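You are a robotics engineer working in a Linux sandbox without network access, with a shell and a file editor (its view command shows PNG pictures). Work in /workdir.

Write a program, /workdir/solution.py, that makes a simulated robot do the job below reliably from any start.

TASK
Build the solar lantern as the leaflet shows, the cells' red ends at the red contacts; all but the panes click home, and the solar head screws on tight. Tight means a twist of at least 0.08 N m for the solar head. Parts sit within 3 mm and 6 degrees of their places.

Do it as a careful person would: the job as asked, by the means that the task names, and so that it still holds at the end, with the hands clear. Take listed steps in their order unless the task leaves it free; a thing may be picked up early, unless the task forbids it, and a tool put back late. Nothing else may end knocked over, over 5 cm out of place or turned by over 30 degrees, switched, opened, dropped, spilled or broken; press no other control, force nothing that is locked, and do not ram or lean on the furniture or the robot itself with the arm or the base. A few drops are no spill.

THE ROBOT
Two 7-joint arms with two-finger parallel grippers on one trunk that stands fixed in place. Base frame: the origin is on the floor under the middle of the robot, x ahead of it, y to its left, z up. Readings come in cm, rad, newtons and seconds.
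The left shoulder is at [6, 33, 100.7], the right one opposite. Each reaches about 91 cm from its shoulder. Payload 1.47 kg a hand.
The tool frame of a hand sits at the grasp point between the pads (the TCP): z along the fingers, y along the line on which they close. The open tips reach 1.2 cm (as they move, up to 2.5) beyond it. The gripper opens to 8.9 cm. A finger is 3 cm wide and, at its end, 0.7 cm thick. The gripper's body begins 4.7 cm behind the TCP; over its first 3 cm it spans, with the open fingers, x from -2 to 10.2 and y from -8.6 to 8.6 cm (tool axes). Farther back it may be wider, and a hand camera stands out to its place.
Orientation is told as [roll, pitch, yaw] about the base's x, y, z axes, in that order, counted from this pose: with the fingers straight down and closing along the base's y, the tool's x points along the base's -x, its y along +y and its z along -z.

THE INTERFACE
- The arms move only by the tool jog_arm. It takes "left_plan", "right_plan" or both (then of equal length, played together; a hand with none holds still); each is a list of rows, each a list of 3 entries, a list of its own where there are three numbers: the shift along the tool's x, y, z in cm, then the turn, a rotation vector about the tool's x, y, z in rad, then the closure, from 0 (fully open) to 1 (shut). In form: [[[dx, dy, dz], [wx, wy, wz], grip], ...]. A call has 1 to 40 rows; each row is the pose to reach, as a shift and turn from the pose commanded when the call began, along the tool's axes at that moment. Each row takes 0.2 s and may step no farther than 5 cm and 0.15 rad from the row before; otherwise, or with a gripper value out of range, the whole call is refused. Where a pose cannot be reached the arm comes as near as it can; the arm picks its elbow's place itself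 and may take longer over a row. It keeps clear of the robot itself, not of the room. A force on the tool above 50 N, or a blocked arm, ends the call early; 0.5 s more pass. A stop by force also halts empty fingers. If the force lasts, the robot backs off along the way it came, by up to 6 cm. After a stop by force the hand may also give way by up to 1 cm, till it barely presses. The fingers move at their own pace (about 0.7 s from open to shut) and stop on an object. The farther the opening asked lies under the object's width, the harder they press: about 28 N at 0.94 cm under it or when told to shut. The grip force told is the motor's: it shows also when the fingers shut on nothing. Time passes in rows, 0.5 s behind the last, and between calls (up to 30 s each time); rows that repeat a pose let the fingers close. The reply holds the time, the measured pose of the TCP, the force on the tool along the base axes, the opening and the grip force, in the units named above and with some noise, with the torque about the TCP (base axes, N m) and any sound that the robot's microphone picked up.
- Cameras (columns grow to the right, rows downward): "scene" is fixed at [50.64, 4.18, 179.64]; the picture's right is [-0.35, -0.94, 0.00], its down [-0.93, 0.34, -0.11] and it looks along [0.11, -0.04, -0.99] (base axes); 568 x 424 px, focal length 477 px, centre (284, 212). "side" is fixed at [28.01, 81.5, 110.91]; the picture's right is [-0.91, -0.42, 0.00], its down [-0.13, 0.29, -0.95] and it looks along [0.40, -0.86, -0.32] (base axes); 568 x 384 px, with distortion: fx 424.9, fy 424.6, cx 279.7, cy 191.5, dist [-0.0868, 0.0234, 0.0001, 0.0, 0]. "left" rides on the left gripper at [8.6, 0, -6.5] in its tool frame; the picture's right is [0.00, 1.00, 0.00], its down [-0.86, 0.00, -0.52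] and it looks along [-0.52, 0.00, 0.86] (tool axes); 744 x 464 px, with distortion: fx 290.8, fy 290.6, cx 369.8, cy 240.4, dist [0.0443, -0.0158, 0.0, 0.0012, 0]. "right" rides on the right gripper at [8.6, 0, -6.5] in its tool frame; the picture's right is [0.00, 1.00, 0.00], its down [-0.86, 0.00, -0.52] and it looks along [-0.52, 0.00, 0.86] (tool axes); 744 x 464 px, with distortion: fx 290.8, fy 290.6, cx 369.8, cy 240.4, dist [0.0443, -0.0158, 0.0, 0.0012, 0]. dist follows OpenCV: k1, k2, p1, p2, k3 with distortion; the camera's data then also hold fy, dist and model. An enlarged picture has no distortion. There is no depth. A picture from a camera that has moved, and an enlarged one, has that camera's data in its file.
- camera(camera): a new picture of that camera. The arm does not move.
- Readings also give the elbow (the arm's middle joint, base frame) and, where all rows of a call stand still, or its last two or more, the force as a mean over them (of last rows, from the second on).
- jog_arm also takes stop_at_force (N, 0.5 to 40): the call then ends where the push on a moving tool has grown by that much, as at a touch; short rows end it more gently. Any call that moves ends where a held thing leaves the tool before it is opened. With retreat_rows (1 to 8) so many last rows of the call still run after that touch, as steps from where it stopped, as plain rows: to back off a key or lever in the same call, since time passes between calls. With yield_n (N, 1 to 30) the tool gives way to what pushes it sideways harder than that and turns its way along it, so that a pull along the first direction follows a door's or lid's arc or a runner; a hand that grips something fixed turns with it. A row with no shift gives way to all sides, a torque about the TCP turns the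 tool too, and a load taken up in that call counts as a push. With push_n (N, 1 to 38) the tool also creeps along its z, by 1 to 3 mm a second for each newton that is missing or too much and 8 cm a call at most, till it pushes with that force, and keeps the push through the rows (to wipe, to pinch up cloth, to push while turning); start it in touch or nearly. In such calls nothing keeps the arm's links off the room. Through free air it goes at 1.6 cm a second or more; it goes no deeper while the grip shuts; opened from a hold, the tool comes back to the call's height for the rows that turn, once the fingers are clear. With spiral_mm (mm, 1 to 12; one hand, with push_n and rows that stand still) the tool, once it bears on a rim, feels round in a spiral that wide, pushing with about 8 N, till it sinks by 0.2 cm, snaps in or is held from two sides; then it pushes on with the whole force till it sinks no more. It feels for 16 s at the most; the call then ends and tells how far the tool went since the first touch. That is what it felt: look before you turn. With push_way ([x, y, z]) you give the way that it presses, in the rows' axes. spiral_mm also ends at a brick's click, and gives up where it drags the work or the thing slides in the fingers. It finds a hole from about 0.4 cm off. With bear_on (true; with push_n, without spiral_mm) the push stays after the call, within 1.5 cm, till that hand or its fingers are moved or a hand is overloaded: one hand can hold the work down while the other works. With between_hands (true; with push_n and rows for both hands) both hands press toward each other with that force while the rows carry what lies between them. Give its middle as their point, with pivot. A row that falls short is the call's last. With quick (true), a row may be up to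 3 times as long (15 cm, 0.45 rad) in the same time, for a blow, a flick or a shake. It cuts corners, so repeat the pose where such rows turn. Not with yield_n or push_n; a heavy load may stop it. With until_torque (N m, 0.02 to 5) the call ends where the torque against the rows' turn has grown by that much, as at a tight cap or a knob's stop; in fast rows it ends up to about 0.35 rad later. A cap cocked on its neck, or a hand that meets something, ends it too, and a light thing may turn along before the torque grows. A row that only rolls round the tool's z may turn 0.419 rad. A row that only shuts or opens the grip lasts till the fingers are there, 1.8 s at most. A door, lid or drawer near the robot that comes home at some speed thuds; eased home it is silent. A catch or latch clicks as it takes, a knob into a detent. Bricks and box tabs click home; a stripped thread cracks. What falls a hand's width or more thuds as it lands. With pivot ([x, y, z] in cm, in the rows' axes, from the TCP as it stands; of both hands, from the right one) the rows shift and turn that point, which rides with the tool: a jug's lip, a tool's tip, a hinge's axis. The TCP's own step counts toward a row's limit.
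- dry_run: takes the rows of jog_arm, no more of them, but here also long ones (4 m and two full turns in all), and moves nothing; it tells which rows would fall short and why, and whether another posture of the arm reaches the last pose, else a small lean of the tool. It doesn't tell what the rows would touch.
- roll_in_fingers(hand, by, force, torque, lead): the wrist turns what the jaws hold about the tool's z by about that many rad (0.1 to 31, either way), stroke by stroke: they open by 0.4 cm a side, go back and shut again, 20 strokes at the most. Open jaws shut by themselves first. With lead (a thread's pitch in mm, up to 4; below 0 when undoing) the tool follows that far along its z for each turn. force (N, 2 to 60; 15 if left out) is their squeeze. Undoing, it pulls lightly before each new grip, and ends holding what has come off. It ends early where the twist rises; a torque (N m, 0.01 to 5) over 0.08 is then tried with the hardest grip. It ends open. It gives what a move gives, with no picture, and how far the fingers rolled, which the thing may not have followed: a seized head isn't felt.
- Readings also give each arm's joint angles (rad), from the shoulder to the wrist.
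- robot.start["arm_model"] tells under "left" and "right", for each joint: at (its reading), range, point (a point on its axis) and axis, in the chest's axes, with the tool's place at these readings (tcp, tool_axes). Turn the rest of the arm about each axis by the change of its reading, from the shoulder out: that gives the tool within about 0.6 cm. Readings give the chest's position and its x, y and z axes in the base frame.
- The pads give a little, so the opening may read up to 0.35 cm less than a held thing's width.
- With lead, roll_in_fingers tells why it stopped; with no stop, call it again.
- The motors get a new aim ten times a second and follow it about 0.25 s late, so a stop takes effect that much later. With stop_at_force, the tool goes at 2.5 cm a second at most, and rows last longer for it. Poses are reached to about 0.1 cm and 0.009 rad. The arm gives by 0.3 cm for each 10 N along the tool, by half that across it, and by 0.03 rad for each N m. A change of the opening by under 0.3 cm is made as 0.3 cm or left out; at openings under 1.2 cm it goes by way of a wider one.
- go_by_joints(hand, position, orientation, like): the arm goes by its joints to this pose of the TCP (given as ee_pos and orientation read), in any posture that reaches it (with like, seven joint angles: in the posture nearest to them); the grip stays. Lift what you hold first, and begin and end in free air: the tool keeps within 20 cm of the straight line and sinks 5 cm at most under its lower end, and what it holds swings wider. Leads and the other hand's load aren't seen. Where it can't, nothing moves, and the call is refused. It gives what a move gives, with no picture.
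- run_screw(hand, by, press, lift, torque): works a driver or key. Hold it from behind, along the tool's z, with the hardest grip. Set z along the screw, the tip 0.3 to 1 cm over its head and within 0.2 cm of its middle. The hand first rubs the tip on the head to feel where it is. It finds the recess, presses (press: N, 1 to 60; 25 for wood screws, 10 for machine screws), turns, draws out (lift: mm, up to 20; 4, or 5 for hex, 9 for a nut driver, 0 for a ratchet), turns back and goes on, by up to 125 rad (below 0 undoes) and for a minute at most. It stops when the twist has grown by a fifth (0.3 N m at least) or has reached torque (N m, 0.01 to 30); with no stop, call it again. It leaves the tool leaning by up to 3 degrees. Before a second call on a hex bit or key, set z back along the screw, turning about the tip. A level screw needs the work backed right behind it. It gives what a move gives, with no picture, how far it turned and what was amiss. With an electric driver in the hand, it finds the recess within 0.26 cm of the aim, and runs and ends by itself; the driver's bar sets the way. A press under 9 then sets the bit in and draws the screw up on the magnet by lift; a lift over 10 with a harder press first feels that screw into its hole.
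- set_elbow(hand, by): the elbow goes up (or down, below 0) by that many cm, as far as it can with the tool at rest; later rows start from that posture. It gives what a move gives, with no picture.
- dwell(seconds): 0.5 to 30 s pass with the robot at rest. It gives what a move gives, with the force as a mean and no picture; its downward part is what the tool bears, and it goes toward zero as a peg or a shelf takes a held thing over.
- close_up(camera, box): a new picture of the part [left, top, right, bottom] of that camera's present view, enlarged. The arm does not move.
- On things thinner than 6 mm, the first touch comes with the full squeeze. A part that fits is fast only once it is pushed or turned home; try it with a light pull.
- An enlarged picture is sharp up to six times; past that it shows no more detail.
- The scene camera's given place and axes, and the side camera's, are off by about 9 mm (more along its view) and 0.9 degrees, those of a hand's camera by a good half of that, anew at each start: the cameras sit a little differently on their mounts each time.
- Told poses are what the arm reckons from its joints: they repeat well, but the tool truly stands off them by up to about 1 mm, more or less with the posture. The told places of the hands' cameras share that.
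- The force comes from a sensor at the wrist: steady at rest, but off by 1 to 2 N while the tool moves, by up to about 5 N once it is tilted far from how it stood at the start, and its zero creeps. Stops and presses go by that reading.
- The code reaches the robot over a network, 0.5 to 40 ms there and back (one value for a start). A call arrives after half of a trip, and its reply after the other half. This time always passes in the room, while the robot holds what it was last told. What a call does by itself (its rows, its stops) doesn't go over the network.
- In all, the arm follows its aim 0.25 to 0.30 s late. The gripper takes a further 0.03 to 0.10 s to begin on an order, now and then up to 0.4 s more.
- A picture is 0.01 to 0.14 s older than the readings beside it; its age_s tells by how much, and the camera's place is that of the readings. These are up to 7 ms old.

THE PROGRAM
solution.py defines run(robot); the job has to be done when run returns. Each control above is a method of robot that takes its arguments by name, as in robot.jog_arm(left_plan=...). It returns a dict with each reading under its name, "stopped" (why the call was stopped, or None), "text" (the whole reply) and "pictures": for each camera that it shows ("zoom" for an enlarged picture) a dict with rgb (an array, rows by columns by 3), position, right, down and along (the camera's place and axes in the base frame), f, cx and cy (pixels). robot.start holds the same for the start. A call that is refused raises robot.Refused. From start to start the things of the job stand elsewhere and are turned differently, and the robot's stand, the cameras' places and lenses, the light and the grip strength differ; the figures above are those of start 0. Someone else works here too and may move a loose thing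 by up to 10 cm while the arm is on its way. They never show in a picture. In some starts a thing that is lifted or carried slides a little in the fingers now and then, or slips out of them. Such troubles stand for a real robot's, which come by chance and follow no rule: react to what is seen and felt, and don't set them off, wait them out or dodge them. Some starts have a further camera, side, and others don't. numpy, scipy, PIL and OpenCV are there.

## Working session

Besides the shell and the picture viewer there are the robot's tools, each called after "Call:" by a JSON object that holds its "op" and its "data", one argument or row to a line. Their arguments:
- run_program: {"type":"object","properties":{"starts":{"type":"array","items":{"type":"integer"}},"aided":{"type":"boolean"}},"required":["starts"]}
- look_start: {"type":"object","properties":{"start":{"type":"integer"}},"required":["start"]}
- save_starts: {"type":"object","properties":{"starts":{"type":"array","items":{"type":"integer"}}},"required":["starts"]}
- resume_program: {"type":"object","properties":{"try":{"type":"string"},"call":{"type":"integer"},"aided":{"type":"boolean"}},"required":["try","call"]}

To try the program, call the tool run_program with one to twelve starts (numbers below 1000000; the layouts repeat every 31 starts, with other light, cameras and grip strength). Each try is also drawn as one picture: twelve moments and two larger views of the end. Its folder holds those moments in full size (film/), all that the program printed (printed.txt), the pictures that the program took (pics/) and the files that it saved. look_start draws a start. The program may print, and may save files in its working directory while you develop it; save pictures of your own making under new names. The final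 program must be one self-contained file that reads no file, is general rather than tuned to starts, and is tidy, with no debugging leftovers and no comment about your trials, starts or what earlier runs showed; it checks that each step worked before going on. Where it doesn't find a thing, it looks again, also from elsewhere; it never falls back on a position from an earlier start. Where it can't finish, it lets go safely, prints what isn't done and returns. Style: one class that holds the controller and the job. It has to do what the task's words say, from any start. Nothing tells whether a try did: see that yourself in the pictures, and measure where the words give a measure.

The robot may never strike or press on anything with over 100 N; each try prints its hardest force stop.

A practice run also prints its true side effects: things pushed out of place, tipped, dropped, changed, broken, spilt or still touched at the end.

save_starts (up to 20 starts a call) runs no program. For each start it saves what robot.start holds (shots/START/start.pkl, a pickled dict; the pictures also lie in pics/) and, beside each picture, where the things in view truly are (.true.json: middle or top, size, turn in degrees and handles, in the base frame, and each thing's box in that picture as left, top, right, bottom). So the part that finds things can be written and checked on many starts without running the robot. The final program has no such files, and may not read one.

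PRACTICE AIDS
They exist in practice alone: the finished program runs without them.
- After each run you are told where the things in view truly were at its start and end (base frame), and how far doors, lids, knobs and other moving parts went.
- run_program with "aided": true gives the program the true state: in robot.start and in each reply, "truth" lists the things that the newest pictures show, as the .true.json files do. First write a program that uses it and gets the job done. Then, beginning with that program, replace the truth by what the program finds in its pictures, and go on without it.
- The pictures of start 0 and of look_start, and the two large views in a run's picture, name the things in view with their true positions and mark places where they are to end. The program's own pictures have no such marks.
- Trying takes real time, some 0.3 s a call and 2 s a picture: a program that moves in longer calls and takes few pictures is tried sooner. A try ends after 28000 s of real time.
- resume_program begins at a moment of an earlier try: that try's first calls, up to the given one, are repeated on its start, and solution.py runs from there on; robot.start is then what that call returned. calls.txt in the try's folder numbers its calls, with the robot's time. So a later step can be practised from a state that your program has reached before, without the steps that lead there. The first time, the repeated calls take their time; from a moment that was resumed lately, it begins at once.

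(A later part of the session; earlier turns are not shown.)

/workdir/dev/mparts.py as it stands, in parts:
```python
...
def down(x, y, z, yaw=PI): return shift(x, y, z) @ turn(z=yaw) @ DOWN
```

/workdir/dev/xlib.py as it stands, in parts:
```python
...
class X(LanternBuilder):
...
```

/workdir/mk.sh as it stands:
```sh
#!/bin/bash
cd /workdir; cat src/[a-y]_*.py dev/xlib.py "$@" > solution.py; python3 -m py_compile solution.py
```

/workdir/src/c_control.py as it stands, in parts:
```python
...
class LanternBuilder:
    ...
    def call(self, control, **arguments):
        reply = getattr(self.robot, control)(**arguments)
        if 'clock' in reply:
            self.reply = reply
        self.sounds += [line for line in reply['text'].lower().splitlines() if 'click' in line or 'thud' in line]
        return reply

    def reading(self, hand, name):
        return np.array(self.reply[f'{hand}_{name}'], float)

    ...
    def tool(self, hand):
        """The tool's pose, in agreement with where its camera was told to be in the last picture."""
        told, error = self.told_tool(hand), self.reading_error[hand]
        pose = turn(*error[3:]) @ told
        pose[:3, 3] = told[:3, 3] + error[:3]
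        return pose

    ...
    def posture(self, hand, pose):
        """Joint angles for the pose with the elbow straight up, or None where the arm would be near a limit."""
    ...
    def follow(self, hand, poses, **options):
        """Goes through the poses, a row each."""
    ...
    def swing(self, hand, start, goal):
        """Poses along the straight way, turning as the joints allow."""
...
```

Call:
{"op": "run_program", "data": {
  "starts": [12],
  "aided": true
}}

```text
start 12: the program crashed; ended at 90 s after 92 calls; force stops 0; side effects: none; picture: runs/009_start12/film.png
truly, at the start (base frame, cm): lantern base middle [52.2, -9.3, 75.8], turned -12.0 degrees; lantern pane middle [49.8, -24.1, 79.6], turned 10.0 degrees; lantern pane middle [50.6, -28.4, 79.6], turned 10.0 degrees; lantern pane middle [51.4, -32.8, 79.6], turned 10.0 degrees; lantern pane middle [52.2, -37.1, 79.6], turned 10.0 degrees; rechargeable cell middle [35.2, 15.2, 75.2], turned -101.0 degrees; rechargeable cell middle [39.3, 14.3, 75.2], turned -101.0 degrees; battery cover middle [36.3, -0.2, 74.9], turned -2.0 degrees; electric candle middle [55.7, 5.4, 75.7], turned -51.0 degrees; corner post middle [36.1, -22.2, 80.6], turned -90.0 degrees; corner post middle [36.2, -27.0, 80.6], turned -90.0 degrees; corner post middle [36.2, -31.8, 80.6], turned -90.0 degrees; corner post middle [36.2, -36.6, 80.6], turned -90.0 degrees; lantern roof middle [61.4, 20.0, 77.0], turned -78.0 degrees; solar head middle [38.2, 27.1, 75.1], turned -74.0 degrees; post holder middle [36.2, -29.4, 75.1], turned -90.0 degrees
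truly, at the end (base frame, cm): lantern base middle [52.2, -9.3, 75.8], turned -12.0 degrees; lantern pane middle [49.8, -24.1, 79.6], turned 10.0 degrees; lantern pane middle [50.6, -28.4, 79.6], turned 10.0 degrees; lantern pane middle [51.4, -32.8, 79.6], turned 10.0 degrees; lantern pane middle [52.2, -37.1, 79.6], turned 10.0 degrees; rechargeable cell middle [35.2, 15.2, 75.2], turned -101.0 degrees; rechargeable cell middle [39.3, 14.3, 75.2], turned -101.0 degrees; battery cover middle [36.3, -0.2, 74.9], turned -2.0 degrees; electric candle middle [55.7, 5.4, 75.7], turned -51.0 degrees; corner post middle [36.1, -22.2, 80.6], turned -90.0 degrees; corner post middle [36.2, -27.0, 80.6], turned -90.0 degrees; corner post middle [36.2, -31.8, 80.6], turned -90.0 degrees; corner post middle [36.2, -36.6, 80.6], turned -90.0 degrees; lantern roof middle [61.4, 20.0, 77.0], turned -78.0 degrees; solar head middle [38.2, 27.1, 75.1], turned -74.0 degrees; pane holder middle [51.0, -30.4, 75.2], turned -80.0 degrees
 0.06 ] [ 0.356  0.234  0.093  2.143 -0.035  0.768  1.613] [ 17.   -28.4  128.01]
open 80.7 [-0.041 -0.03   0.05  -0.002  0.002  0.   ] tip [-0.017 -0.006] [ 0.356  0.243  0.093  2.145 -0.037  0.757  1.614] [ 17.2  -28.31 127.88]
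open 81.4 [ 0.002  0.067  0.02  -0.002  0.002  0.   ] tip [0.026 0.091] [ 0.356  0.248  0.093  2.15  -0.037  0.747  1.614] [ 17.29 -28.31 127.78]
[ 0.861  0.461  0.     1.616 -0.821  1.277  1.999]
tilt 83.6 [ 0.021 -0.042 -0.022  0.     0.     0.007] tip [ 0.021 -0.045] [ 0.827  0.463  0.044  1.613 -0.838  1.29   2.014] [ 17.9 -19.8 124.6]
back 87.1 [ 0.05   0.07  -0.05  -0.002  0.003 -0.004] tip [0.086 0.094] [ 0.316 -0.066 -0.028  1.962 -0.005  1.244  0.286] [  9.2  -32.09 130.3 ]
[ 0.287 -0.064  0.     1.96  -0.     1.246  0.287]
88 set_ r [ 50.06 -20.07 102.06] F [-0.2, 0.1, 0.0] M [-0.01, -0.03, 0.0] w 8.89 0.0 {'by': 10} ['right hand out of reach, approached as far as the arm can: row 1']
elbow 88.0 [ 0.06   0.07  -0.06  -0.003  0.003 -0.002] tip [0.096 0.106] [ 0.316 -0.066 -0.028  1.96  -0.007  1.244  0.288] [  9.2  -32.09 130.3 ]
89 set_ r [ 50.06 -20.08 102.05] F [0.0, 0.2, -0.2] M [-0.02, -0.01, 0.01] w 8.89 0.1 {'by': 10} ['right hand out of reach, approached as far as the arm can: row 1']
elbow 88.8 [ 0.06   0.08  -0.05  -0.003  0.003 -0.002] tip [0.096 0.116] [ 0.316 -0.065 -0.028  1.96  -0.007  1.244  0.288] [  9.2  -32.09 130.3 ]
90 go_b r [ 49.93 -19.95 102.03] F [-0.1, 0.0, 0.0] M [0.0, -0.01, 0.01] w 8.89 0.0  
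joints 89.6 [-0.07  -0.05  -0.03  -0.003  0.003 -0.002] tip [-0.034 -0.014] [ 0.318 -0.068 -0.026  1.963 -0.007  1.244  0.291] [  9.1  -32.09 130.29]
Traceback (most recent call last):
  File "solution.py", line 532, in run
    print(s.call('dry_run', right_plan=[[[0, 0, 2], [0, 0, 0], 0.]])['text'])
          ~~~~~~^^^^^^^^^^^^^^^^^^^^^^^^^^^^^^^^^^^^^^^^^^^^^^^^^^^^
  File "solution.py", line 489, in call
    if s.verbose or extra: print(f"{r['clock']:.0f}", control[:4], h[0], np.array(r[h + '_ee_pos']), 'F', r[h + '_ft_force'], 'M', r[h + '_ft_torque'], 'w', r[h + '_grip_width'], r[h + '_grasp_force'], {k: v for k, v in a.items() if 'plan' not in k and k not in ('position', 'like', 'orientation', 'hand')} or '', extra or '')
                                    ~^^^^^^^^^
KeyError: 'clock'
```

```bash
cd /workdir; cat runs/009_start12/printed.txt | cut -c1-900
```

```text
arrive 10.8 [ 0.05   0.04  -0.03   0.004  0.002  0.002] tip [ 0.074 -0.008] [ 0.326  0.333  0.223  1.669 -0.077  1.143  0.571] [ 19.31 -27.29 126.69]
zero 11.5 [ 0.03   0.03  -0.06   0.005  0.002  0.002] tip [ 0.054 -0.03 ] [ 0.326  0.333  0.223  1.67  -0.077  1.143  0.571] [ 19.31 -27.29 126.69]
zero 12.2 [ 0.04   0.02  -0.07   0.005  0.002  0.002] tip [ 0.064 -0.04 ] [ 0.326  0.333  0.223  1.67  -0.077  1.143  0.571] [ 19.31 -27.29 126.69]
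zero 13.0 [ 0.03   0.02  -0.06   0.005  0.002  0.002] tip [ 0.054 -0.04 ] [ 0.326  0.333  0.223  1.67  -0.077  1.143  0.571] [ 19.31 -27.29 126.69]
dwell 14.5 [ 0.04   0.02  -0.07   0.005  0.002  0.002] tip [ 0.064 -0.04 ] [ 0.326  0.333  0.223  1.67  -0.077  1.143  0.571] [ 19.31 -27.29 126.69]
dwell 16.0 [ 0.04   0.02  -0.06   0.005  0.002  0.002] tip [ 0.064 -0.04 ] [ 0.326  0.333  0.223  1.67  -0.077  1.143  0.571] [ 19.31 -27.29 126.69]
fix1 16.7 [ 0.04   0.03   0.04  -0.004  0.002  0.002] tip [0.064 0.078] [ 0.33   0.337  0.222  1.665 -0.086  1.148  0.576] [ 19.4  -27.2  126.69]
fix1 17.5 [-0.06   0.04  -0.09   0.005  0.002  0.002] tip [-0.036 -0.02 ] [ 0.326  0.33   0.223  1.674 -0.075  1.141  0.571] [ 19.19 -27.32 126.79]
fix1 18.2 [ 0.06  -0.1    0.06  -0.004 -0.007 -0.007] tip [-0.024 -0.051] [ 0.33   0.346  0.223  1.653 -0.082  1.161  0.567] [ 19.61 -27.11 126.5 ]
fix1 19.0 [-0.03   0.04  -0.04   0.005  0.002  0.002] tip [-0.006 -0.02 ] [ 0.326  0.332  0.223  1.672 -0.077  1.141  0.571] [ 19.18 -27.31 126.71]
fix1 19.7 [ 0.     0.04   0.07  -0.003  0.003  0.002] tip [0.036 0.076] [ 0.33   0.335  0.222  1.669 -0.086  1.147  0.576] [ 19.3  -27.18 126.69]
fix1 20.5 [ 0.01  -0.08  -0.06  -0.003  0.003 -0.   ] tip [ 0.046 -0.044] [ 0.332  0.337  0.223  1.663 -0.086  1.15   0.578] [ 19.3  -27.18 126.69]
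fix1 21.2 [-0.02   0.01   0.07   0.005 -0.007 -0.   ] tip [-0.104 -0.05 ] [ 0.325  0.339  0.223  1.665 -0.073  1.15   0.567] [ 19.4  -27.29 126.59]
fix1 21.9 [-0.04   0.01  -0.06  -0.003  0.003  0.001] tip [-0.004  0.046] [ 0.33   0.333  0.222  1.669 -0.084  1.148  0.576] [ 19.29 -27.19 126.69]
fix3 23.1 [ 0.07   0.01  -0.01  -0.003  0.001  0.001] tip [0.082 0.046] [ 0.33   0.337  0.222  1.663 -0.086  1.15   0.576] [ 19.4  -27.22 126.71]
fix3 24.2 [-0.06   0.05  -0.02   0.005  0.002  0.002] tip [-0.036 -0.01 ] [ 0.326  0.33   0.223  1.676 -0.075  1.141  0.571] [ 19.19 -27.32 126.8 ]
fix3 25.4 [ 0.05  -0.06   0.01  -0.004 -0.007  0.002] tip [-0.034 -0.012] [ 0.33   0.346  0.223  1.653 -0.082  1.161  0.574] [ 19.6  -27.1  126.48]
fix3 26.5 [-0.03   0.04   0.04   0.005  0.002 -0.007] tip [-0.006 -0.02 ] [ 0.325  0.332  0.225  1.676 -0.077  1.14   0.562] [ 19.18 -27.3  126.69]
fix3 27.7 [-0.02  -0.05   0.04  -0.003  0.002  0.002] tip [ 0.004 -0.014] [ 0.332  0.337  0.222  1.667 -0.086  1.148  0.578] [ 19.29 -27.2  126.68]
down 28.4 [ 0.     0.08  -0.03  -0.003  0.002  0.002] tip [0.024 0.116] [ 0.33   0.337  0.222  1.674 -0.086  1.14   0.576] [ 19.39 -27.18 126.69]
down 29.1 [ 0.03  -0.07   0.03   0.006  0.002  0.002] tip [ 0.054 -0.142] [ 0.328  0.342  0.223  1.682 -0.079  1.122  0.572] [ 19.49 -27.2  126.6 ]
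down 29.9 [ 0.05   0.    -0.09  -0.004 -0.005  0.002] tip [-0.01   0.048] [ 0.33   0.351  0.222  1.676 -0.084  1.131  0.576] [ 19.71 -27.1  126.39]
down 30.6 [-0.08  -0.05  -0.04   0.005  0.003 -0.007] tip [-0.044 -0.11 ] [ 0.326  0.342  0.223  1.703 -0.08   1.1    0.565] [ 19.51 -27.19 126.59]
down 31.4 [ 0.06   0.07   0.05  -0.003  0.003  0.002] tip [0.096 0.106] [ 0.33   0.351  0.22   1.703 -0.089  1.094  0.579] [ 19.68 -27.11 126.4 ]
down 32.1 [-0.06  -0.02  -0.03  -0.003 -0.005  0.002] tip [-0.12   0.016] [ 0.332  0.36   0.22   1.702 -0.087  1.098  0.579] [ 19.91 -26.99 126.3 ]
down 32.9 [ 0.06  -0.03   0.04   0.005  0.004  0.002] tip [ 0.108 -0.09 ] [ 0.328  0.358  0.22   1.719 -0.084  1.068  0.576] [ 19.92 -27.07 126.4 ]
down 33.6 [-0.09  -0.01   0.02  -0.003 -0.005 -0.   ] tip [-0.15   0.026] [ 0.332  0.367  0.218  1.716 -0.089  1.077  0.579] [ 20.1  -26.89 126.21]
downF 34.4 [ 0.07   0.01  -0.02  -0.004  0.003  0.002] tip [0.106 0.058] [ 0.332  0.368  0.216  1.726 -0.094  1.056  0.583] [ 20.1  -26.89 126.21]
downF 35.1 [-0.08   0.01   0.05   0.005 -0.005 -0.009] tip [-0.141 -0.049] [ 0.326  0.372  0.22   1.735 -0.084  1.047  0.565] [ 20.2  -27.01 126.11]
downF 35.8 [ 0.03   0.01  -0.05  -0.003 -0.     0.006] tip [0.03  0.046] [ 0.333  0.377  0.216  1.735 -0.094  1.04   0.586] [ 20.3 -26.9 126.1]
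downF 36.6 [ 0.03   0.     0.02   0.005 -0.    -0.003] tip [ 0.03 -0.06] [ 0.328  0.379  0.218  1.749 -0.087  1.021  0.574] [ 20.4  -26.9  126.01]
downF 37.3 [ 0.04   0.     0.01  -0.003 -0.     0.006] tip [0.04  0.036] [ 0.333  0.386  0.215  1.749 -0.098  1.019  0.59 ] [ 20.49 -26.8  125.89]
downF 38.1 [-0.06  -0.01  -0.05  -0.002  0.    -0.004] tip [-0.06   0.014] [ 0.333  0.387  0.215  1.756 -0.098  1.009  0.583] [ 20.6  -26.8  125.91]
downF 38.8 [ 0.02   0.    -0.    -0.003  0.    -0.004] tip [0.02  0.036] [ 0.333  0.396  0.215  1.758 -0.101  1.     0.583] [ 20.8  -26.69 125.79]
downF 39.5 [-0.01   0.     0.09   0.005  0.     0.006] tip [-0.01 -0.06] [ 0.33   0.398  0.215  1.77  -0.093  0.981  0.585] [ 20.89 -26.71 125.69]
open 40.3 [0.    0.03  0.01  0.005 0.    0.006] tip [ 0.   -0.03] [ 0.33   0.401  0.213  1.775 -0.094  0.97   0.586] [ 20.89 -26.71 125.69]
open 41.0 [0.01  0.04  0.1   0.005 0.    0.006] tip [ 0.01 -0.02] [ 0.332  0.408  0.213  1.778 -0.096  0.962  0.586] [ 21.11 -26.58 125.5 ]
open 41.8 [0.04  0.02  0.01  0.005 0.    0.006] tip [ 0.04 -0.04] [ 0.332  0.414  0.211  1.782 -0.098  0.953  0.588] [ 21.19 -26.59 125.49]
open 42.5 [ 0.05  -0.01   0.08   0.005  0.     0.006] tip [ 0.05 -0.07] [ 0.332  0.419  0.211  1.787 -0.099  0.942  0.59 ] [ 21.39 -26.5  125.42]
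open 43.3 [0.05  0.02  0.08  0.005 0.    0.006] tip [ 0.05 -0.04] [ 0.333  0.426  0.209  1.791 -0.101  0.934  0.59 ] [ 21.49 -26.5  125.3 ]
open 44.0 [0.04  0.01  0.01  0.005 0.    0.006] tip [ 0.04 -0.05] [ 0.333  0.429  0.209  1.794 -0.103  0.925  0.59 ] [ 21.58 -26.49 125.21]
arrive 48.0 [-0.103  0.008  0.    -0.002 -0.003 -0.002] tip [-0.139  0.032] [ 0.351  0.11   0.098  2.049 -0.009  0.984  1.592] [ 13.69 -29.61 129.29]
zero 48.8 [-0.115  0.035  0.05  -0.002 -0.003 -0.002] tip [-0.151  0.059] [ 0.351  0.11   0.098  2.051 -0.009  0.983  1.593] [ 13.69 -29.61 129.29]
zero 49.5 [-0.111  0.026  0.03  -0.002 -0.003 -0.002] tip [-0.147  0.05 ] [ 0.351  0.11   0.098  2.051 -0.009  0.983  1.592] [ 13.69 -29.61 129.29]
zero 50.2 [-0.111  0.026  0.03  -0.002 -0.003 -0.002] tip [-0.147  0.05 ] [ 0.351  0.11   0.098  2.051 -0.009  0.983  1.593] [ 13.69 -29.61 129.29]
dwell 51.7 [-0.111  0.026  0.03  -0.002 -0.003 -0.002] tip [-0.147  0.05 ] [ 0.351  0.11   0.098  2.051 -0.009  0.983  1.593] [ 13.69 -29.61 129.29]
dwell 53.2 [-0.111  0.026  0.03  -0.002 -0.003 -0.002] tip [-0.147  0.05 ] [ 0.351  0.11   0.098  2.051 -0.009  0.983  1.592] [ 13.69 -29.61 129.29]
fix1 54.0 [ 0.025 -0.055  0.03  -0.002 -0.003 -0.002] tip [-0.011 -0.03 ] [ 0.349  0.112  0.096  2.049 -0.009  0.984  1.59 ] [ 13.81 -29.59 129.21]
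fix1 54.7 [ 0.008 -0.018 -0.04   0.007 -0.    -0.002] tip [ 0.008 -0.102] [ 0.351  0.105  0.098  2.058 -0.012  0.974  1.593] [ 13.59 -29.71 129.29]
fix1 55.5 [-0.038  0.059  0.06  -0.005  0.003  0.006] tip [-0.003  0.12 ] [ 0.354  0.112  0.098  2.049 -0.017  0.988  1.609] [ 13.7 -29.6 129.2]
fix1 56.2 [ 0.016 -0.059 -0.08  -0.002 -0.004 -0.002] tip [-0.032 -0.035] [ 0.349  0.11   0.096  2.047 -0.009  0.986  1.59 ] [ 13.7 -29.6 129.2]
fix1 57.0 [-0.042  0.069  0.04   0.004  0.007 -0.002] tip [0.042 0.02 ] [ 0.354  0.105  0.098  2.058 -0.023  0.976  1.604] [ 13.61 -29.61 129.3 ]
fix1 57.7 [ 0.016 -0.059  0.    -0.002 -0.003 -0.002] tip [-0.02  -0.035] [ 0.349  0.112  0.096  2.049 -0.009  0.983  1.59 ] [ 13.82 -29.6  129.21]
fix1 58.5 [-0.029  0.064  0.04  -0.002 -0.004  0.007] tip [-0.077  0.087] [ 0.351  0.108  0.096  2.053 -0.007  0.983  1.599] [ 13.71 -29.72 129.3 ]
fix1 59.2 [ 0.02  -0.068 -0.1    0.004  0.007 -0.002] tip [ 0.104 -0.116] [ 0.353  0.106  0.098  2.053 -0.021  0.981  1.602] [ 13.61 -29.69 129.32]
fix3 60.3 [ 0.046  0.043  0.09  -0.002 -0.003 -0.002] tip [0.01  0.067] [ 0.349  0.11   0.096  2.053 -0.007  0.981  1.588] [ 13.7  -29.72 129.29]
fix3 61.5 [-0.058  0.006 -0.01  -0.002 -0.003 -0.002] tip [-0.094  0.031] [ 0.351  0.11   0.098  2.049 -0.007  0.984  1.592] [ 13.71 -29.6  129.31]
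fix3 62.6 [-0.006 -0.058 -0.02   0.     0.     0.004] tip [-0.006 -0.058] [ 0.351  0.11   0.098  2.051 -0.014  0.981  1.6  ] [ 13.71 -29.6  129.31]
fix3 63.8 [-0.005 -0.013 -0.01   0.     0.     0.004] tip [-0.005 -0.013] [ 0.351  0.108  0.098  2.053 -0.014  0.981  1.599] [ 13.71 -29.69 129.32]
fix3 64.9 [-0.005 -0.013  0.     0.     0.    -0.005] tip [-0.005 -0.013] [ 0.351  0.108  0.098  2.053 -0.014  0.981  1.59 ] [ 13.71 -29.59 129.3 ]
down 65.7 [0.048 0.088 0.03  0.002 0.    0.003] tip [0.048 0.064] [ 0.351  0.11   0.096  2.065 -0.014  0.967  1.599] [ 13.71 -29.59 129.3 ]
down 66.4 [ 0.031 -0.019 -0.04   0.     0.    -0.005] tip [ 0.031 -0.019] [ 0.351  0.119  0.098  2.063 -0.016  0.96   1.592] [ 13.9  -29.61 129.21]
down 67.2 [-0.041 -0.008  0.02   0.002  0.     0.003] tip [-0.04  -0.032] [ 0.353  0.122  0.098  2.072 -0.016  0.946  1.604] [ 14.08 -29.5  129.09]
down 67.9 [ 0.018  0.008 -0.02   0.002  0.     0.003] tip [ 0.018 -0.016] [ 0.351  0.127  0.096  2.077 -0.016  0.937  1.602] [ 14.19 -29.49 129.11]
down 68.6 [ 0.022 -0.001  0.01   0.     0.    -0.005] tip [ 0.022 -0.001] [ 0.351  0.134  0.098  2.08  -0.017  0.927  1.593] [ 14.41 -29.4  129.  ]
down 69.4 [ 0.017 -0.036  0.06   0.002  0.     0.003] tip [ 0.017 -0.06 ] [ 0.353  0.14   0.096  2.087 -0.017  0.913  1.604] [ 14.48 -29.3  129.  ]
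down 70.1 [-0.045  0.002 -0.03  -0.007  0.004 -0.004] tip [0.004 0.085] [ 0.354  0.15   0.098  2.084 -0.023  0.916  1.602] [ 14.79 -29.21 128.89]
down 70.9 [ 0.019  0.031 -0.04   0.002 -0.005  0.   ] tip [-0.041  0.007] [ 0.349  0.148  0.096  2.098 -0.012  0.894  1.593] [ 14.81 -29.31 128.9 ]
downF 71.8 [-0.053  0.02   0.07  -0.002  0.003  0.   ] tip [-0.017  0.044] [ 0.354  0.161  0.098  2.1   -0.023  0.885  1.606] [ 14.99 -29.08 128.8 ]
downF 72.5 [ 0.022 -0.001 -0.08  -0.002  0.003  0.   ] tip [0.058 0.023] [ 0.353  0.164  0.096  2.103 -0.024  0.878  1.604] [ 15.09 -29.1  128.8 ]
downF 73.2 [ 0.058 -0.006  0.06   0.002 -0.005  0.   ] tip [-0.002 -0.03 ] [ 0.349  0.169  0.096  2.114 -0.014  0.857  1.593] [ 15.29 -29.11 128.68]
downF 74.0 [-0.072 -0.011 -0.06  -0.     0.004  0.   ] tip [-0.024 -0.011] [ 0.354  0.176  0.096  2.114 -0.026  0.853  1.609] [ 15.49 -28.99 128.6 ]
downF 74.7 [ 0.013 -0.005  0.03  -0.     0.002  0.   ] tip [ 0.037 -0.005] [ 0.353  0.185  0.096  2.119 -0.026  0.841  1.607] [ 15.7  -28.9  128.48]
downF 75.5 [ 0.012 -0.027  0.03   0.002 -0.005  0.   ] tip [-0.048 -0.051] [ 0.349  0.188  0.096  2.126 -0.017  0.826  1.597] [ 15.8  -28.89 128.49]
downF 76.2 [-0.036  0.006 -0.05  -0.002  0.003  0.   ] tip [0.   0.03] [ 0.354  0.195  0.096  2.126 -0.03   0.822  1.609] [ 16.01 -28.8  128.4 ]
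downF 77.0 [-0.033 -0.048 -0.04  -0.     0.002  0.   ] tip [-0.009 -0.048] [ 0.354  0.204  0.094  2.129 -0.03   0.81   1.609] [ 16.2  -28.72 128.3 ]
open 77.7 [-0.04   0.015  0.05  -0.002  0.002  0.   ] tip [-0.016  0.039] [ 0.354  0.213  0.094  2.133 -0.031  0.799  1.611] [ 16.39 -28.6  128.21]
open 78.5 [ 0.049 -0.011  0.02  -0.002  0.002  0.   ] tip [0.073 0.013] [ 0.354  0.218  0.094  2.136 -0.031  0.789  1.611] [ 16.6 -28.6 128.2]
open 79.2 [-0.017  0.014  0.03  -0.002  0.002  0.   ] tip [0.007 0.038] [ 0.356  0.227  0.094  2.14  -0.033  0.778  1.613] [ 16.79 -28.47 128.12]
open 79.9 [-0.017  0.036  0.01  -0.002  0.002  0.   ] tip [0.007 0.06 ] [ 0.356  0.234  0.093  2.143 -0.035  0.768  1.613] [ 17.   -28.4  128.01]
open 80.7 [-0.041 -0.03   0.05  -0.002  0.002  0.   ] tip [-0.017 -0.006] [ 0.356  0.243  0.093  2.145 -0.037  0.757  1.614] [ 17.2  -28.31 127.88]
open 81.4 [ 0.002  0.067  0.02  -0.002  0.002  0.   ] tip [0.026 0.091] [ 0.356  0.248  0.093  2.15  -0.037  0.747  1.614] [ 17.29 -28.31 127.78]
[ 0.861  0.461  0.     1.616 -0.821  1.277  1.999]
tilt 83.6 [ 0.021 -0.042 -0.022  0.     0.     0.007] tip [ 0.021 -0.045] [ 0.827  0.463  0.044  1.613 -0.838  1.29   2.014] [ 17.9 -19.8 124.6]
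back 87.1 [ 0.05   0.07  -0.05  -0.002  0.003 -0.004] tip [0.086 0.094] [ 0.316 -0.066 -0.028  1.962 -0.005  1.244  0.286] [  9.2  -32.09 130.3 ]
[ 0.287 -0.064  0.     1.96  -0.     1.246  0.287]
88 set_ r [ 50.06 -20.07 102.06] F [-0.2, 0.1, 0.0] M [-0.01, -0.03, 0.0] w 8.89 0.0 {'by': 10} ['right hand out of reach, approached as far as the arm can: row 1']
elbow 88.0 [ 0.06   0.07  -0.06  -0.003  0.003 -0.002] tip [0.096 0.106] [ 0.316 -0.066 -0.028  1.96  -0.007  1.244  0.288] [  9.2  -32.09 130.3 ]
89 set_ r [ 50.06 -20.08 102.05] F [0.0, 0.2, -0.2] M [-0.02, -0.01, 0.01] w 8.89 0.1 {'by': 10} ['right hand out of reach, approached as far as the arm can: row 1']
elbow 88.8 [ 0.06   0.08  -0.05  -0.003  0.003 -0.002] tip [0.096 0.116] [ 0.316 -0.065 -0.028  1.96  -0.007  1.244  0.288] [  9.2  -32.09 130.3 ]
90 go_b r [ 49.93 -19.95 102.03] F [-0.1, 0.0, 0.0] M [0.0, -0.01, 0.01] w 8.89 0.0  
joints 89.6 [-0.07  -0.05  -0.03  -0.003  0.003 -0.002] tip [-0.034 -0.014] [ 0.318 -0.068 -0.026  1.963 -0.007  1.244  0.291] [  9.1  -32.09 130.29]
Traceback (most recent call last):
  File "solution.py", line 532, in run
    print(s.call('dry_run', right_plan=[[[0, 0, 2], [0, 0, 0], 0.]])['text'])
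          ~~~~~~^^^^^^^^^^^^^^^^^^^^^^^^^^^^^^^^^^^^^^^^^^^^^^^^^^^^
  File "solution.py", line 489, in call
    if s.verbose or extra: print(f"{r['clock']:.0f}", control[:4], h[0], np.array(r[h + '_ee_pos']), 'F', r[h + '_ft_force'], 'M', r[h + '_ft_torque'], 'w', r[h + '_grip_width'], r[h + '_grasp_force'], {k: v for k, v in a.items() if 'plan' not in k and k not in ('position', 'like', 'orientation', 'hand')} or '', extra or '')
                                    ~^^^^^^^^^
KeyError: 'clock'
```

```bash
cd /workdir; sed -n 112,156p runs/008_start12/calls.txt | tr '\n' ';'; ls runs/008_start12/ runs/008_start12/film
```

```text
112 191.9 s jog_arm;113 192.8 s jog_arm;114 194.2 s jog_arm;115 195.7 s jog_arm;116 197.1 s jog_arm;117 198.6 s jog_arm;118 202.8 s jog_arm;119 203.9 s jog_arm;120 203.9 s close_up;121 205.1 s jog_arm;122 206.0 s jog_arm;123 206.9 s jog_arm;124 207.9 s jog_arm;125 207.9 s close_up;126 209.0 s jog_arm;127 209.9 s jog_arm;128 210.9 s jog_arm;129 211.8 s jog_arm;130 213.3 s jog_arm;131 215.5 s jog_arm;132 216.5 s dwell;133 218.0 s jog_arm;134 219.4 s jog_arm;135 220.5 s jog_arm;136 220.5 s close_up;137 224.4 s jog_arm;138 225.8 s jog_arm;139 226.7 s jog_arm;140 227.6 s jog_arm;141 229.3 s jog_arm;142 230.4 s jog_arm;143 232.2 s jog_arm;144 233.3 s jog_arm;145 235.3 s jog_arm;146 236.4 s jog_arm;147 238.7 s jog_arm;148 240.9 s jog_arm;149 243.1 s jog_arm;150 244.4 s jog_arm;151 244.4 s close_up;152 245.5 s jog_arm;153 246.4 s jog_arm;154 247.4 s jog_arm;155 248.3 s jog_arm;156 248.3 s close_up;runs/008_start12/:
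calls.txt
film
film.png
pics
printed.txt
solution.py
views.pkl

runs/008_start12/film:
00_0s.png
01_25s.png
02_50s.png
03_89s.png
04_122s.png
05_152s.png
06_189s.png
07_241s.png
08_299s.png
09_413s.png
10_510s.png
11_626s.png
```

```bash
cd /workdir; cat > dev/e8.py <<'E'

def run(robot):
    s = X(robot); s.verbose = False; h = 'right'; s.closure[h] = .44
    def st(tag): print(tag, s.reading(h, 'ee_pos'), s.reading(h, 'joint angles'), s.reading(h, 'elbow'), s.posture(h, s.tool(h)))
    st('start')
    P = s.swing(h, s.tool(h), down(45, -28, 108))
    for k in range(0, len(P), 3):
        if s.follow(h, P[k:k + 3]): break
        st(k)
        if s.reading(h, 'elbow')[1] < -40: s.call('set_elbow', hand=h, by=10); st('elbow')
    print(s.call.__self__.robot.dry_run(right_plan=[[[0, 0, 2], [0, 0, 0], 0.]]))
    print(s.robot.start['arm_model'][h])
E
./mk.sh dev/e8.py
```

```text
(no output)
```

Call:
{"op": "resume_program", "data": {
  "try": "008_start12",
  "call": 135,
  "aided": true
}}

```text
start 12: the program ran to its end; ended at 226 s after 5 calls; force stops 0; side effects: none; picture: runs/010_start12/film.png
truly, at the start (base frame, cm): lantern base middle [52.2, -9.3, 75.8], turned -12.0 degrees; lantern pane middle [49.8, -24.1, 79.6], turned 10.0 degrees; lantern pane middle [50.6, -28.4, 79.6], turned 10.0 degrees; lantern pane middle [51.4, -32.8, 79.6], turned 10.0 degrees; lantern pane middle [52.2, -37.1, 79.6], turned 10.0 degrees; rechargeable cell middle [35.2, 15.2, 75.2], turned -101.0 degrees; rechargeable cell middle [39.3, 14.3, 75.2], turned -101.0 degrees; battery cover middle [36.3, -0.2, 74.9], turned -2.0 degrees; electric candle middle [55.7, 5.4, 75.7], turned -51.0 degrees; corner post middle [36.1, -22.2, 80.6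], turned -90.0 degrees; corner post middle [36.2, -27.0, 80.6], turned -90.0 degrees; corner post middle [36.2, -31.8, 80.6], turned -90.0 degrees; corner post middle [36.2, -36.6, 80.6], turned -90.0 degrees; lantern roof middle [61.4, 20.0, 77.0], turned -78.0 degrees; solar head middle [38.2, 27.1, 75.1], turned -74.0 degrees; post holder middle [36.2, -29.4, 75.1], turned -90.0 degrees
truly, at the end (base frame, cm): lantern base middle [52.2, -9.1, 75.8], turned -12.0 degrees; lantern pane middle [49.8, -24.1, 79.6], turned 10.0 degrees; lantern pane middle [50.6, -28.4, 79.6], turned 10.0 degrees; lantern pane middle [51.4, -32.8, 79.6], turned 10.0 degrees; lantern pane middle [52.2, -37.1, 79.6], turned 10.0 degrees; rechargeable cell middle [52.5, -7.6, 76.3], turned -12.0 degrees; rechargeable cell middle [51.9, -10.7, 76.8], turned -12.0 degrees; battery cover middle [52.1, -9.8, 78.4], turned -11.0 degrees; electric candle middle [58.0, -10.0, 79.3], turned -79.0 degrees; corner post middle [36.1, -22.2, 80.6], turned -90.0 degrees; corner post middle [36.2, -27.0, 80.6], turned -90.0 degrees; corner post middle [36.2, -31.8, 80.6], turned -90.0 degrees; corner post middle [36.2, -36.6, 80.6], turned -90.0 degrees; lantern roof middle [61.4, 20.0, 77.0], turned -78.0 degrees; solar head middle [38.2, 27.1, 75.1], turned -74.0 degrees; pane holder middle [51.0, -30.4, 75.2], turned -80.0 degrees
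1.4, -32.8, 79.6], 'size': [8.2, 0.3, 10.2], 'yaw': 10.0, 'tilt': 2, 'foot_top_z': [74.5, 84.7]}, {'name': 'lantern pane', 'centre': [52.2, -37.1, 79.6], 'size': [8.2, 0.3, 10.2], 'yaw': 10.0, 'tilt': 2, 'foot_top_z': [74.5, 84.7]}, {'name': 'rechargeable cell', 'centre': [52.5, -7.6, 76.3], 'size': [5.0, 1.4, 1.4], 'yaw': -12.0, 'tilt': 0, 'foot_top_z': [75.6, 77.0]}, {'name': 'rechargeable cell', 'centre': [51.9, -10.7, 76.8], 'size': [5.0, 1.4, 1.4], 'yaw': -12.0, 'tilt': 2, 'foot_top_z': [76.1, 77.5]}, {'name': 'battery cover', 'centre': [52.1, -9.8, 78.4], 'size': [7.5, 7.5, 1.9], 'yaw': -11.0, 'tilt': 3, 'foot_top_z': [77.3, 79.5]}, {'name': 'electric candle', 'centre': [58.0, -10.0, 79.3], 'size': [3.4, 3.4, 7.1], 'yaw': -79.0, 'tilt': 94, 'foot_top_z': [76.6, 81.9]}, {'name': 'corner post', 'centre': [36.1, -22.2, 80.6], 'size': [1.6, 1.6, 12.1], 'yaw': -90.0, 'tilt': 0, 'foot_top_z': [74.6, 86.7]}, {'name': 'corner post', 'centre': [36.2, -27.0, 80.6], 'size': [1.6, 1.6, 12.1], 'yaw': -90.0, 'tilt': 0, 'foot_top_z': [74.6, 86.7]}, {'name': 'corner post', 'centre': [36.2, -31.8, 80.6], 'size': [1.6, 1.6, 12.1], 'yaw': -90.0, 'tilt': 0, 'foot_top_z': [74.6, 86.7]}, {'name': 'corner post', 'centre': [36.2, -36.6, 80.6], 'size': [1.6, 1.6, 12.1], 'yaw': -90.0, 'tilt': 0, 'foot_top_z': [74.6, 86.7]}, {'name': 'lantern roof', 'centre': [61.4, 20.0, 77.0], 'size': [12.0, 12.0, 6.0], 'yaw': -78.0, 'tilt': 0, 'foot_top_z': [74.0, 80.0]}, {'name': 'solar head', 'centre': [38.2, 27.1, 75.1], 'size': [5.4, 5.4, 2.2], 'yaw': -74.0, 'tilt': 0, 'foot_top_z': [74.0, 76.2]}, {'name': 'pane holder', 'centre': [51.0, -30.4, 75.2], 'size': [18.0, 11.0, 2.4], 'yaw': -80.0, 'tilt': 0, 'foot_top_z': [74.0, 76.4]}], 'pictures': {}}
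{'at': [-1.09135, -0.7292, 0.68365, 2.23751, 0.43738, 1.51529, 2.57], 'range': [[-3.05433, 3.05433], [-2.02458, 2.05949], [-3.05433, 3.05433], [-0.05236, 3.15905], [-3.05433, 3.05433], [-1.65806, 3.10669], [-3.05433, 3.05433]], 'point': [[6.0, -33.0, 0.0], [6.0, -33.0, 0.0], [-3.0, -15.68, 21.85], [1.34, -16.84, 24.56], [32.2, -32.79, 29.69], [32.2, -32.79, 29.69], [38.61, -36.88, 19.99]], 'axis': [[0.0, 0.0, 1.0], [0.8873, 0.4612, 0.0], [-0.3073, 0.5912, 0.7457], [0.4706, 0.7755, -0.4209], [0.84, -0.5397, -0.0551], [0.5406, 0.8413, 0.0022], [0.0015, 0.0017, -1.0]], 'slides': [False, False, False, False, False, False, False], 'tcp': [38.63, -36.85, 5.01], 'tool_axes': [[-1.0, -0.0004, -0.0015], [-0.0004, 1.0, 0.0017], [0.0015, 0.0017, -1.0]]}
```

```bash
cd /workdir; cut -c1-500 runs/010_start12/printed.txt | head -20; head -4 runs/009_start12/printed.txt
```

```text
start [51.37 -9.34 91.9 ] [ 1.208 -0.003 -0.597  2.368 -1.29   0.571  1.887] [ 10.3  -30.11 129.98] [ 0.61  -0.003  0.     2.368 -1.287  0.569  1.886]
0 [ 50.33 -12.34  94.68] [ 1.223 -0.087 -0.56   2.349 -1.112  0.815  1.712] [  9.28 -32.2  130.3 ] [ 0.651 -0.075  0.     2.354 -1.069  0.778  1.69 ]
3 [ 48.95 -16.24  97.75] [ 1.216 -0.162 -0.557  2.278 -0.881  1.047  1.454] [  8.5  -34.3  130.29] [ 0.63  -0.139  0.     2.288 -0.8    0.984  1.399]
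6 [ 47.8  -19.84 101.04] [ 1.26  -0.241 -0.656  2.178 -0.695  1.23   1.173] [  8.1  -36.8  130.09] [ 0.539 -0.191  0.     2.195 -0.555  1.142  1.067]
226 jog_ r [ 46.64 -22.01 103.25] F [0.1, -0.3, 0.1] M [0.02, 0.02, 0.0] w 4.97 0.1  ['the right forearm leant on something, up to 71 N', 'hardest press of base, trunk or arm so far: 71 N', 'stops so far: 1', 'stopped in row 3 (right hand): the arm was blocked (forearm on something outside); the commanded pose is now the measured one']
{'stopped': None, 'text': 'every row is in reach', 'every row is in reach': '', 'truth': [{'name': 'lantern base', 'centre': [52.2, -9.1, 75.8], 'size': [12.8, 12.8, 3.6], 'yaw': -12.0, 'tilt': 0, 'foot_top_z': [74.0, 77.6]}, {'name': 'lantern pane', 'centre': [49.8, -24.1, 79.6], 'size': [8.2, 0.3, 10.2], 'yaw': 10.0, 'tilt': 2, 'foot_top_z': [74.5, 84.7]}, {'name': 'lantern pane', 'centre': [50.6, -28.4, 79.6], 'size': [8.2, 0.3, 10.2], 'yaw': 10.0, 'tilt': 2, 'foot_top_z': [74.5, 84.7]}, {'na
{'at': [-1.09135, -0.7292, 0.68365, 2.23751, 0.43738, 1.51529, 2.57], 'range': [[-3.05433, 3.05433], [-2.02458, 2.05949], [-3.05433, 3.05433], [-0.05236, 3.15905], [-3.05433, 3.05433], [-1.65806, 3.10669], [-3.05433, 3.05433]], 'point': [[6.0, -33.0, 0.0], [6.0, -33.0, 0.0], [-3.0, -15.68, 21.85], [1.34, -16.84, 24.56], [32.2, -32.79, 29.69], [32.2, -32.79, 29.69], [38.61, -36.88, 19.99]], 'axis': [[0.0, 0.0, 1.0], [0.8873, 0.4612, 0.0], [-0.3073, 0.5912, 0.7457], [0.4706, 0.7755, -0.4209], [0.8
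arrive 10.8 [ 0.05   0.04  -0.03   0.004  0.002  0.002] tip [ 0.074 -0.008] [ 0.326  0.333  0.223  1.669 -0.077  1.143  0.571] [ 19.31 -27.29 126.69]
zero 11.5 [ 0.03   0.03  -0.06   0.005  0.002  0.002] tip [ 0.054 -0.03 ] [ 0.326  0.333  0.223  1.67  -0.077  1.143  0.571] [ 19.31 -27.29 126.69]
zero 12.2 [ 0.04   0.02  -0.07   0.005  0.002  0.002] tip [ 0.064 -0.04 ] [ 0.326  0.333  0.223  1.67  -0.077  1.143  0.571] [ 19.31 -27.29 126.69]
zero 13.0 [ 0.03   0.02  -0.06   0.005  0.002  0.002] tip [ 0.054 -0.04 ] [ 0.326  0.333  0.223  1.67  -0.077  1.143  0.571] [ 19.31 -27.29 126.69]
```

```bash
cd /workdir; ls runs/010_start12/film; python3 - <<'E'
import cv2,glob,numpy as np,json
a=cv2.imread(sorted(glob.glob('runs/010_start12/film/*'))[-1]); print(a.shape)
fs=sorted(glob.glob('shots/12/pics/*.png')); print(fs)
ims=[a,cv2.imread('runs/008_start12/film/00_0s.png')]+[cv2.imread(f) for f in fs if 'side' in f or 'right' in f]
ims=[cv2.resize(i,(760,int(760*i.shape[0]/i.shape[1]))) for i in ims]
ims=[cv2.copyMakeBorder(i,0,570-i.shape[0],0,0,cv2.BORDER_CONSTANT) for i in ims]
while len(ims)%2: ims.append(ims[0]*0)
cv2.imwrite('view/m.png',np.vstack([np.hstack(ims[i:i+2]) for i in range(0,len(ims),2)]))
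print(open('shots/12/pics/000_scene.json').read())
E
```

```text
00_0s.png
01_20s.png
02_32s.png
03_50s.png
04_65s.png
05_83s.png
06_106s.png
07_122s.png
08_144s.png
09_169s.png
10_189s.png
11_226s.png
(400, 640, 3)
['shots/12/pics/000_left.png', 'shots/12/pics/000_right.png', 'shots/12/pics/000_scene.png', 'shots/12/pics/000_side.png']
{"position": [15.77, -5.74, 207.53], "right": [0.0037, -1.0, 0.0], "down": [-0.9736, -0.0036, -0.2284], "along": [0.2284, 0.0009, -0.9736], "f": 582.5, "cx": 284.0, "cy": 212.0, "age_s": 0.043}
```

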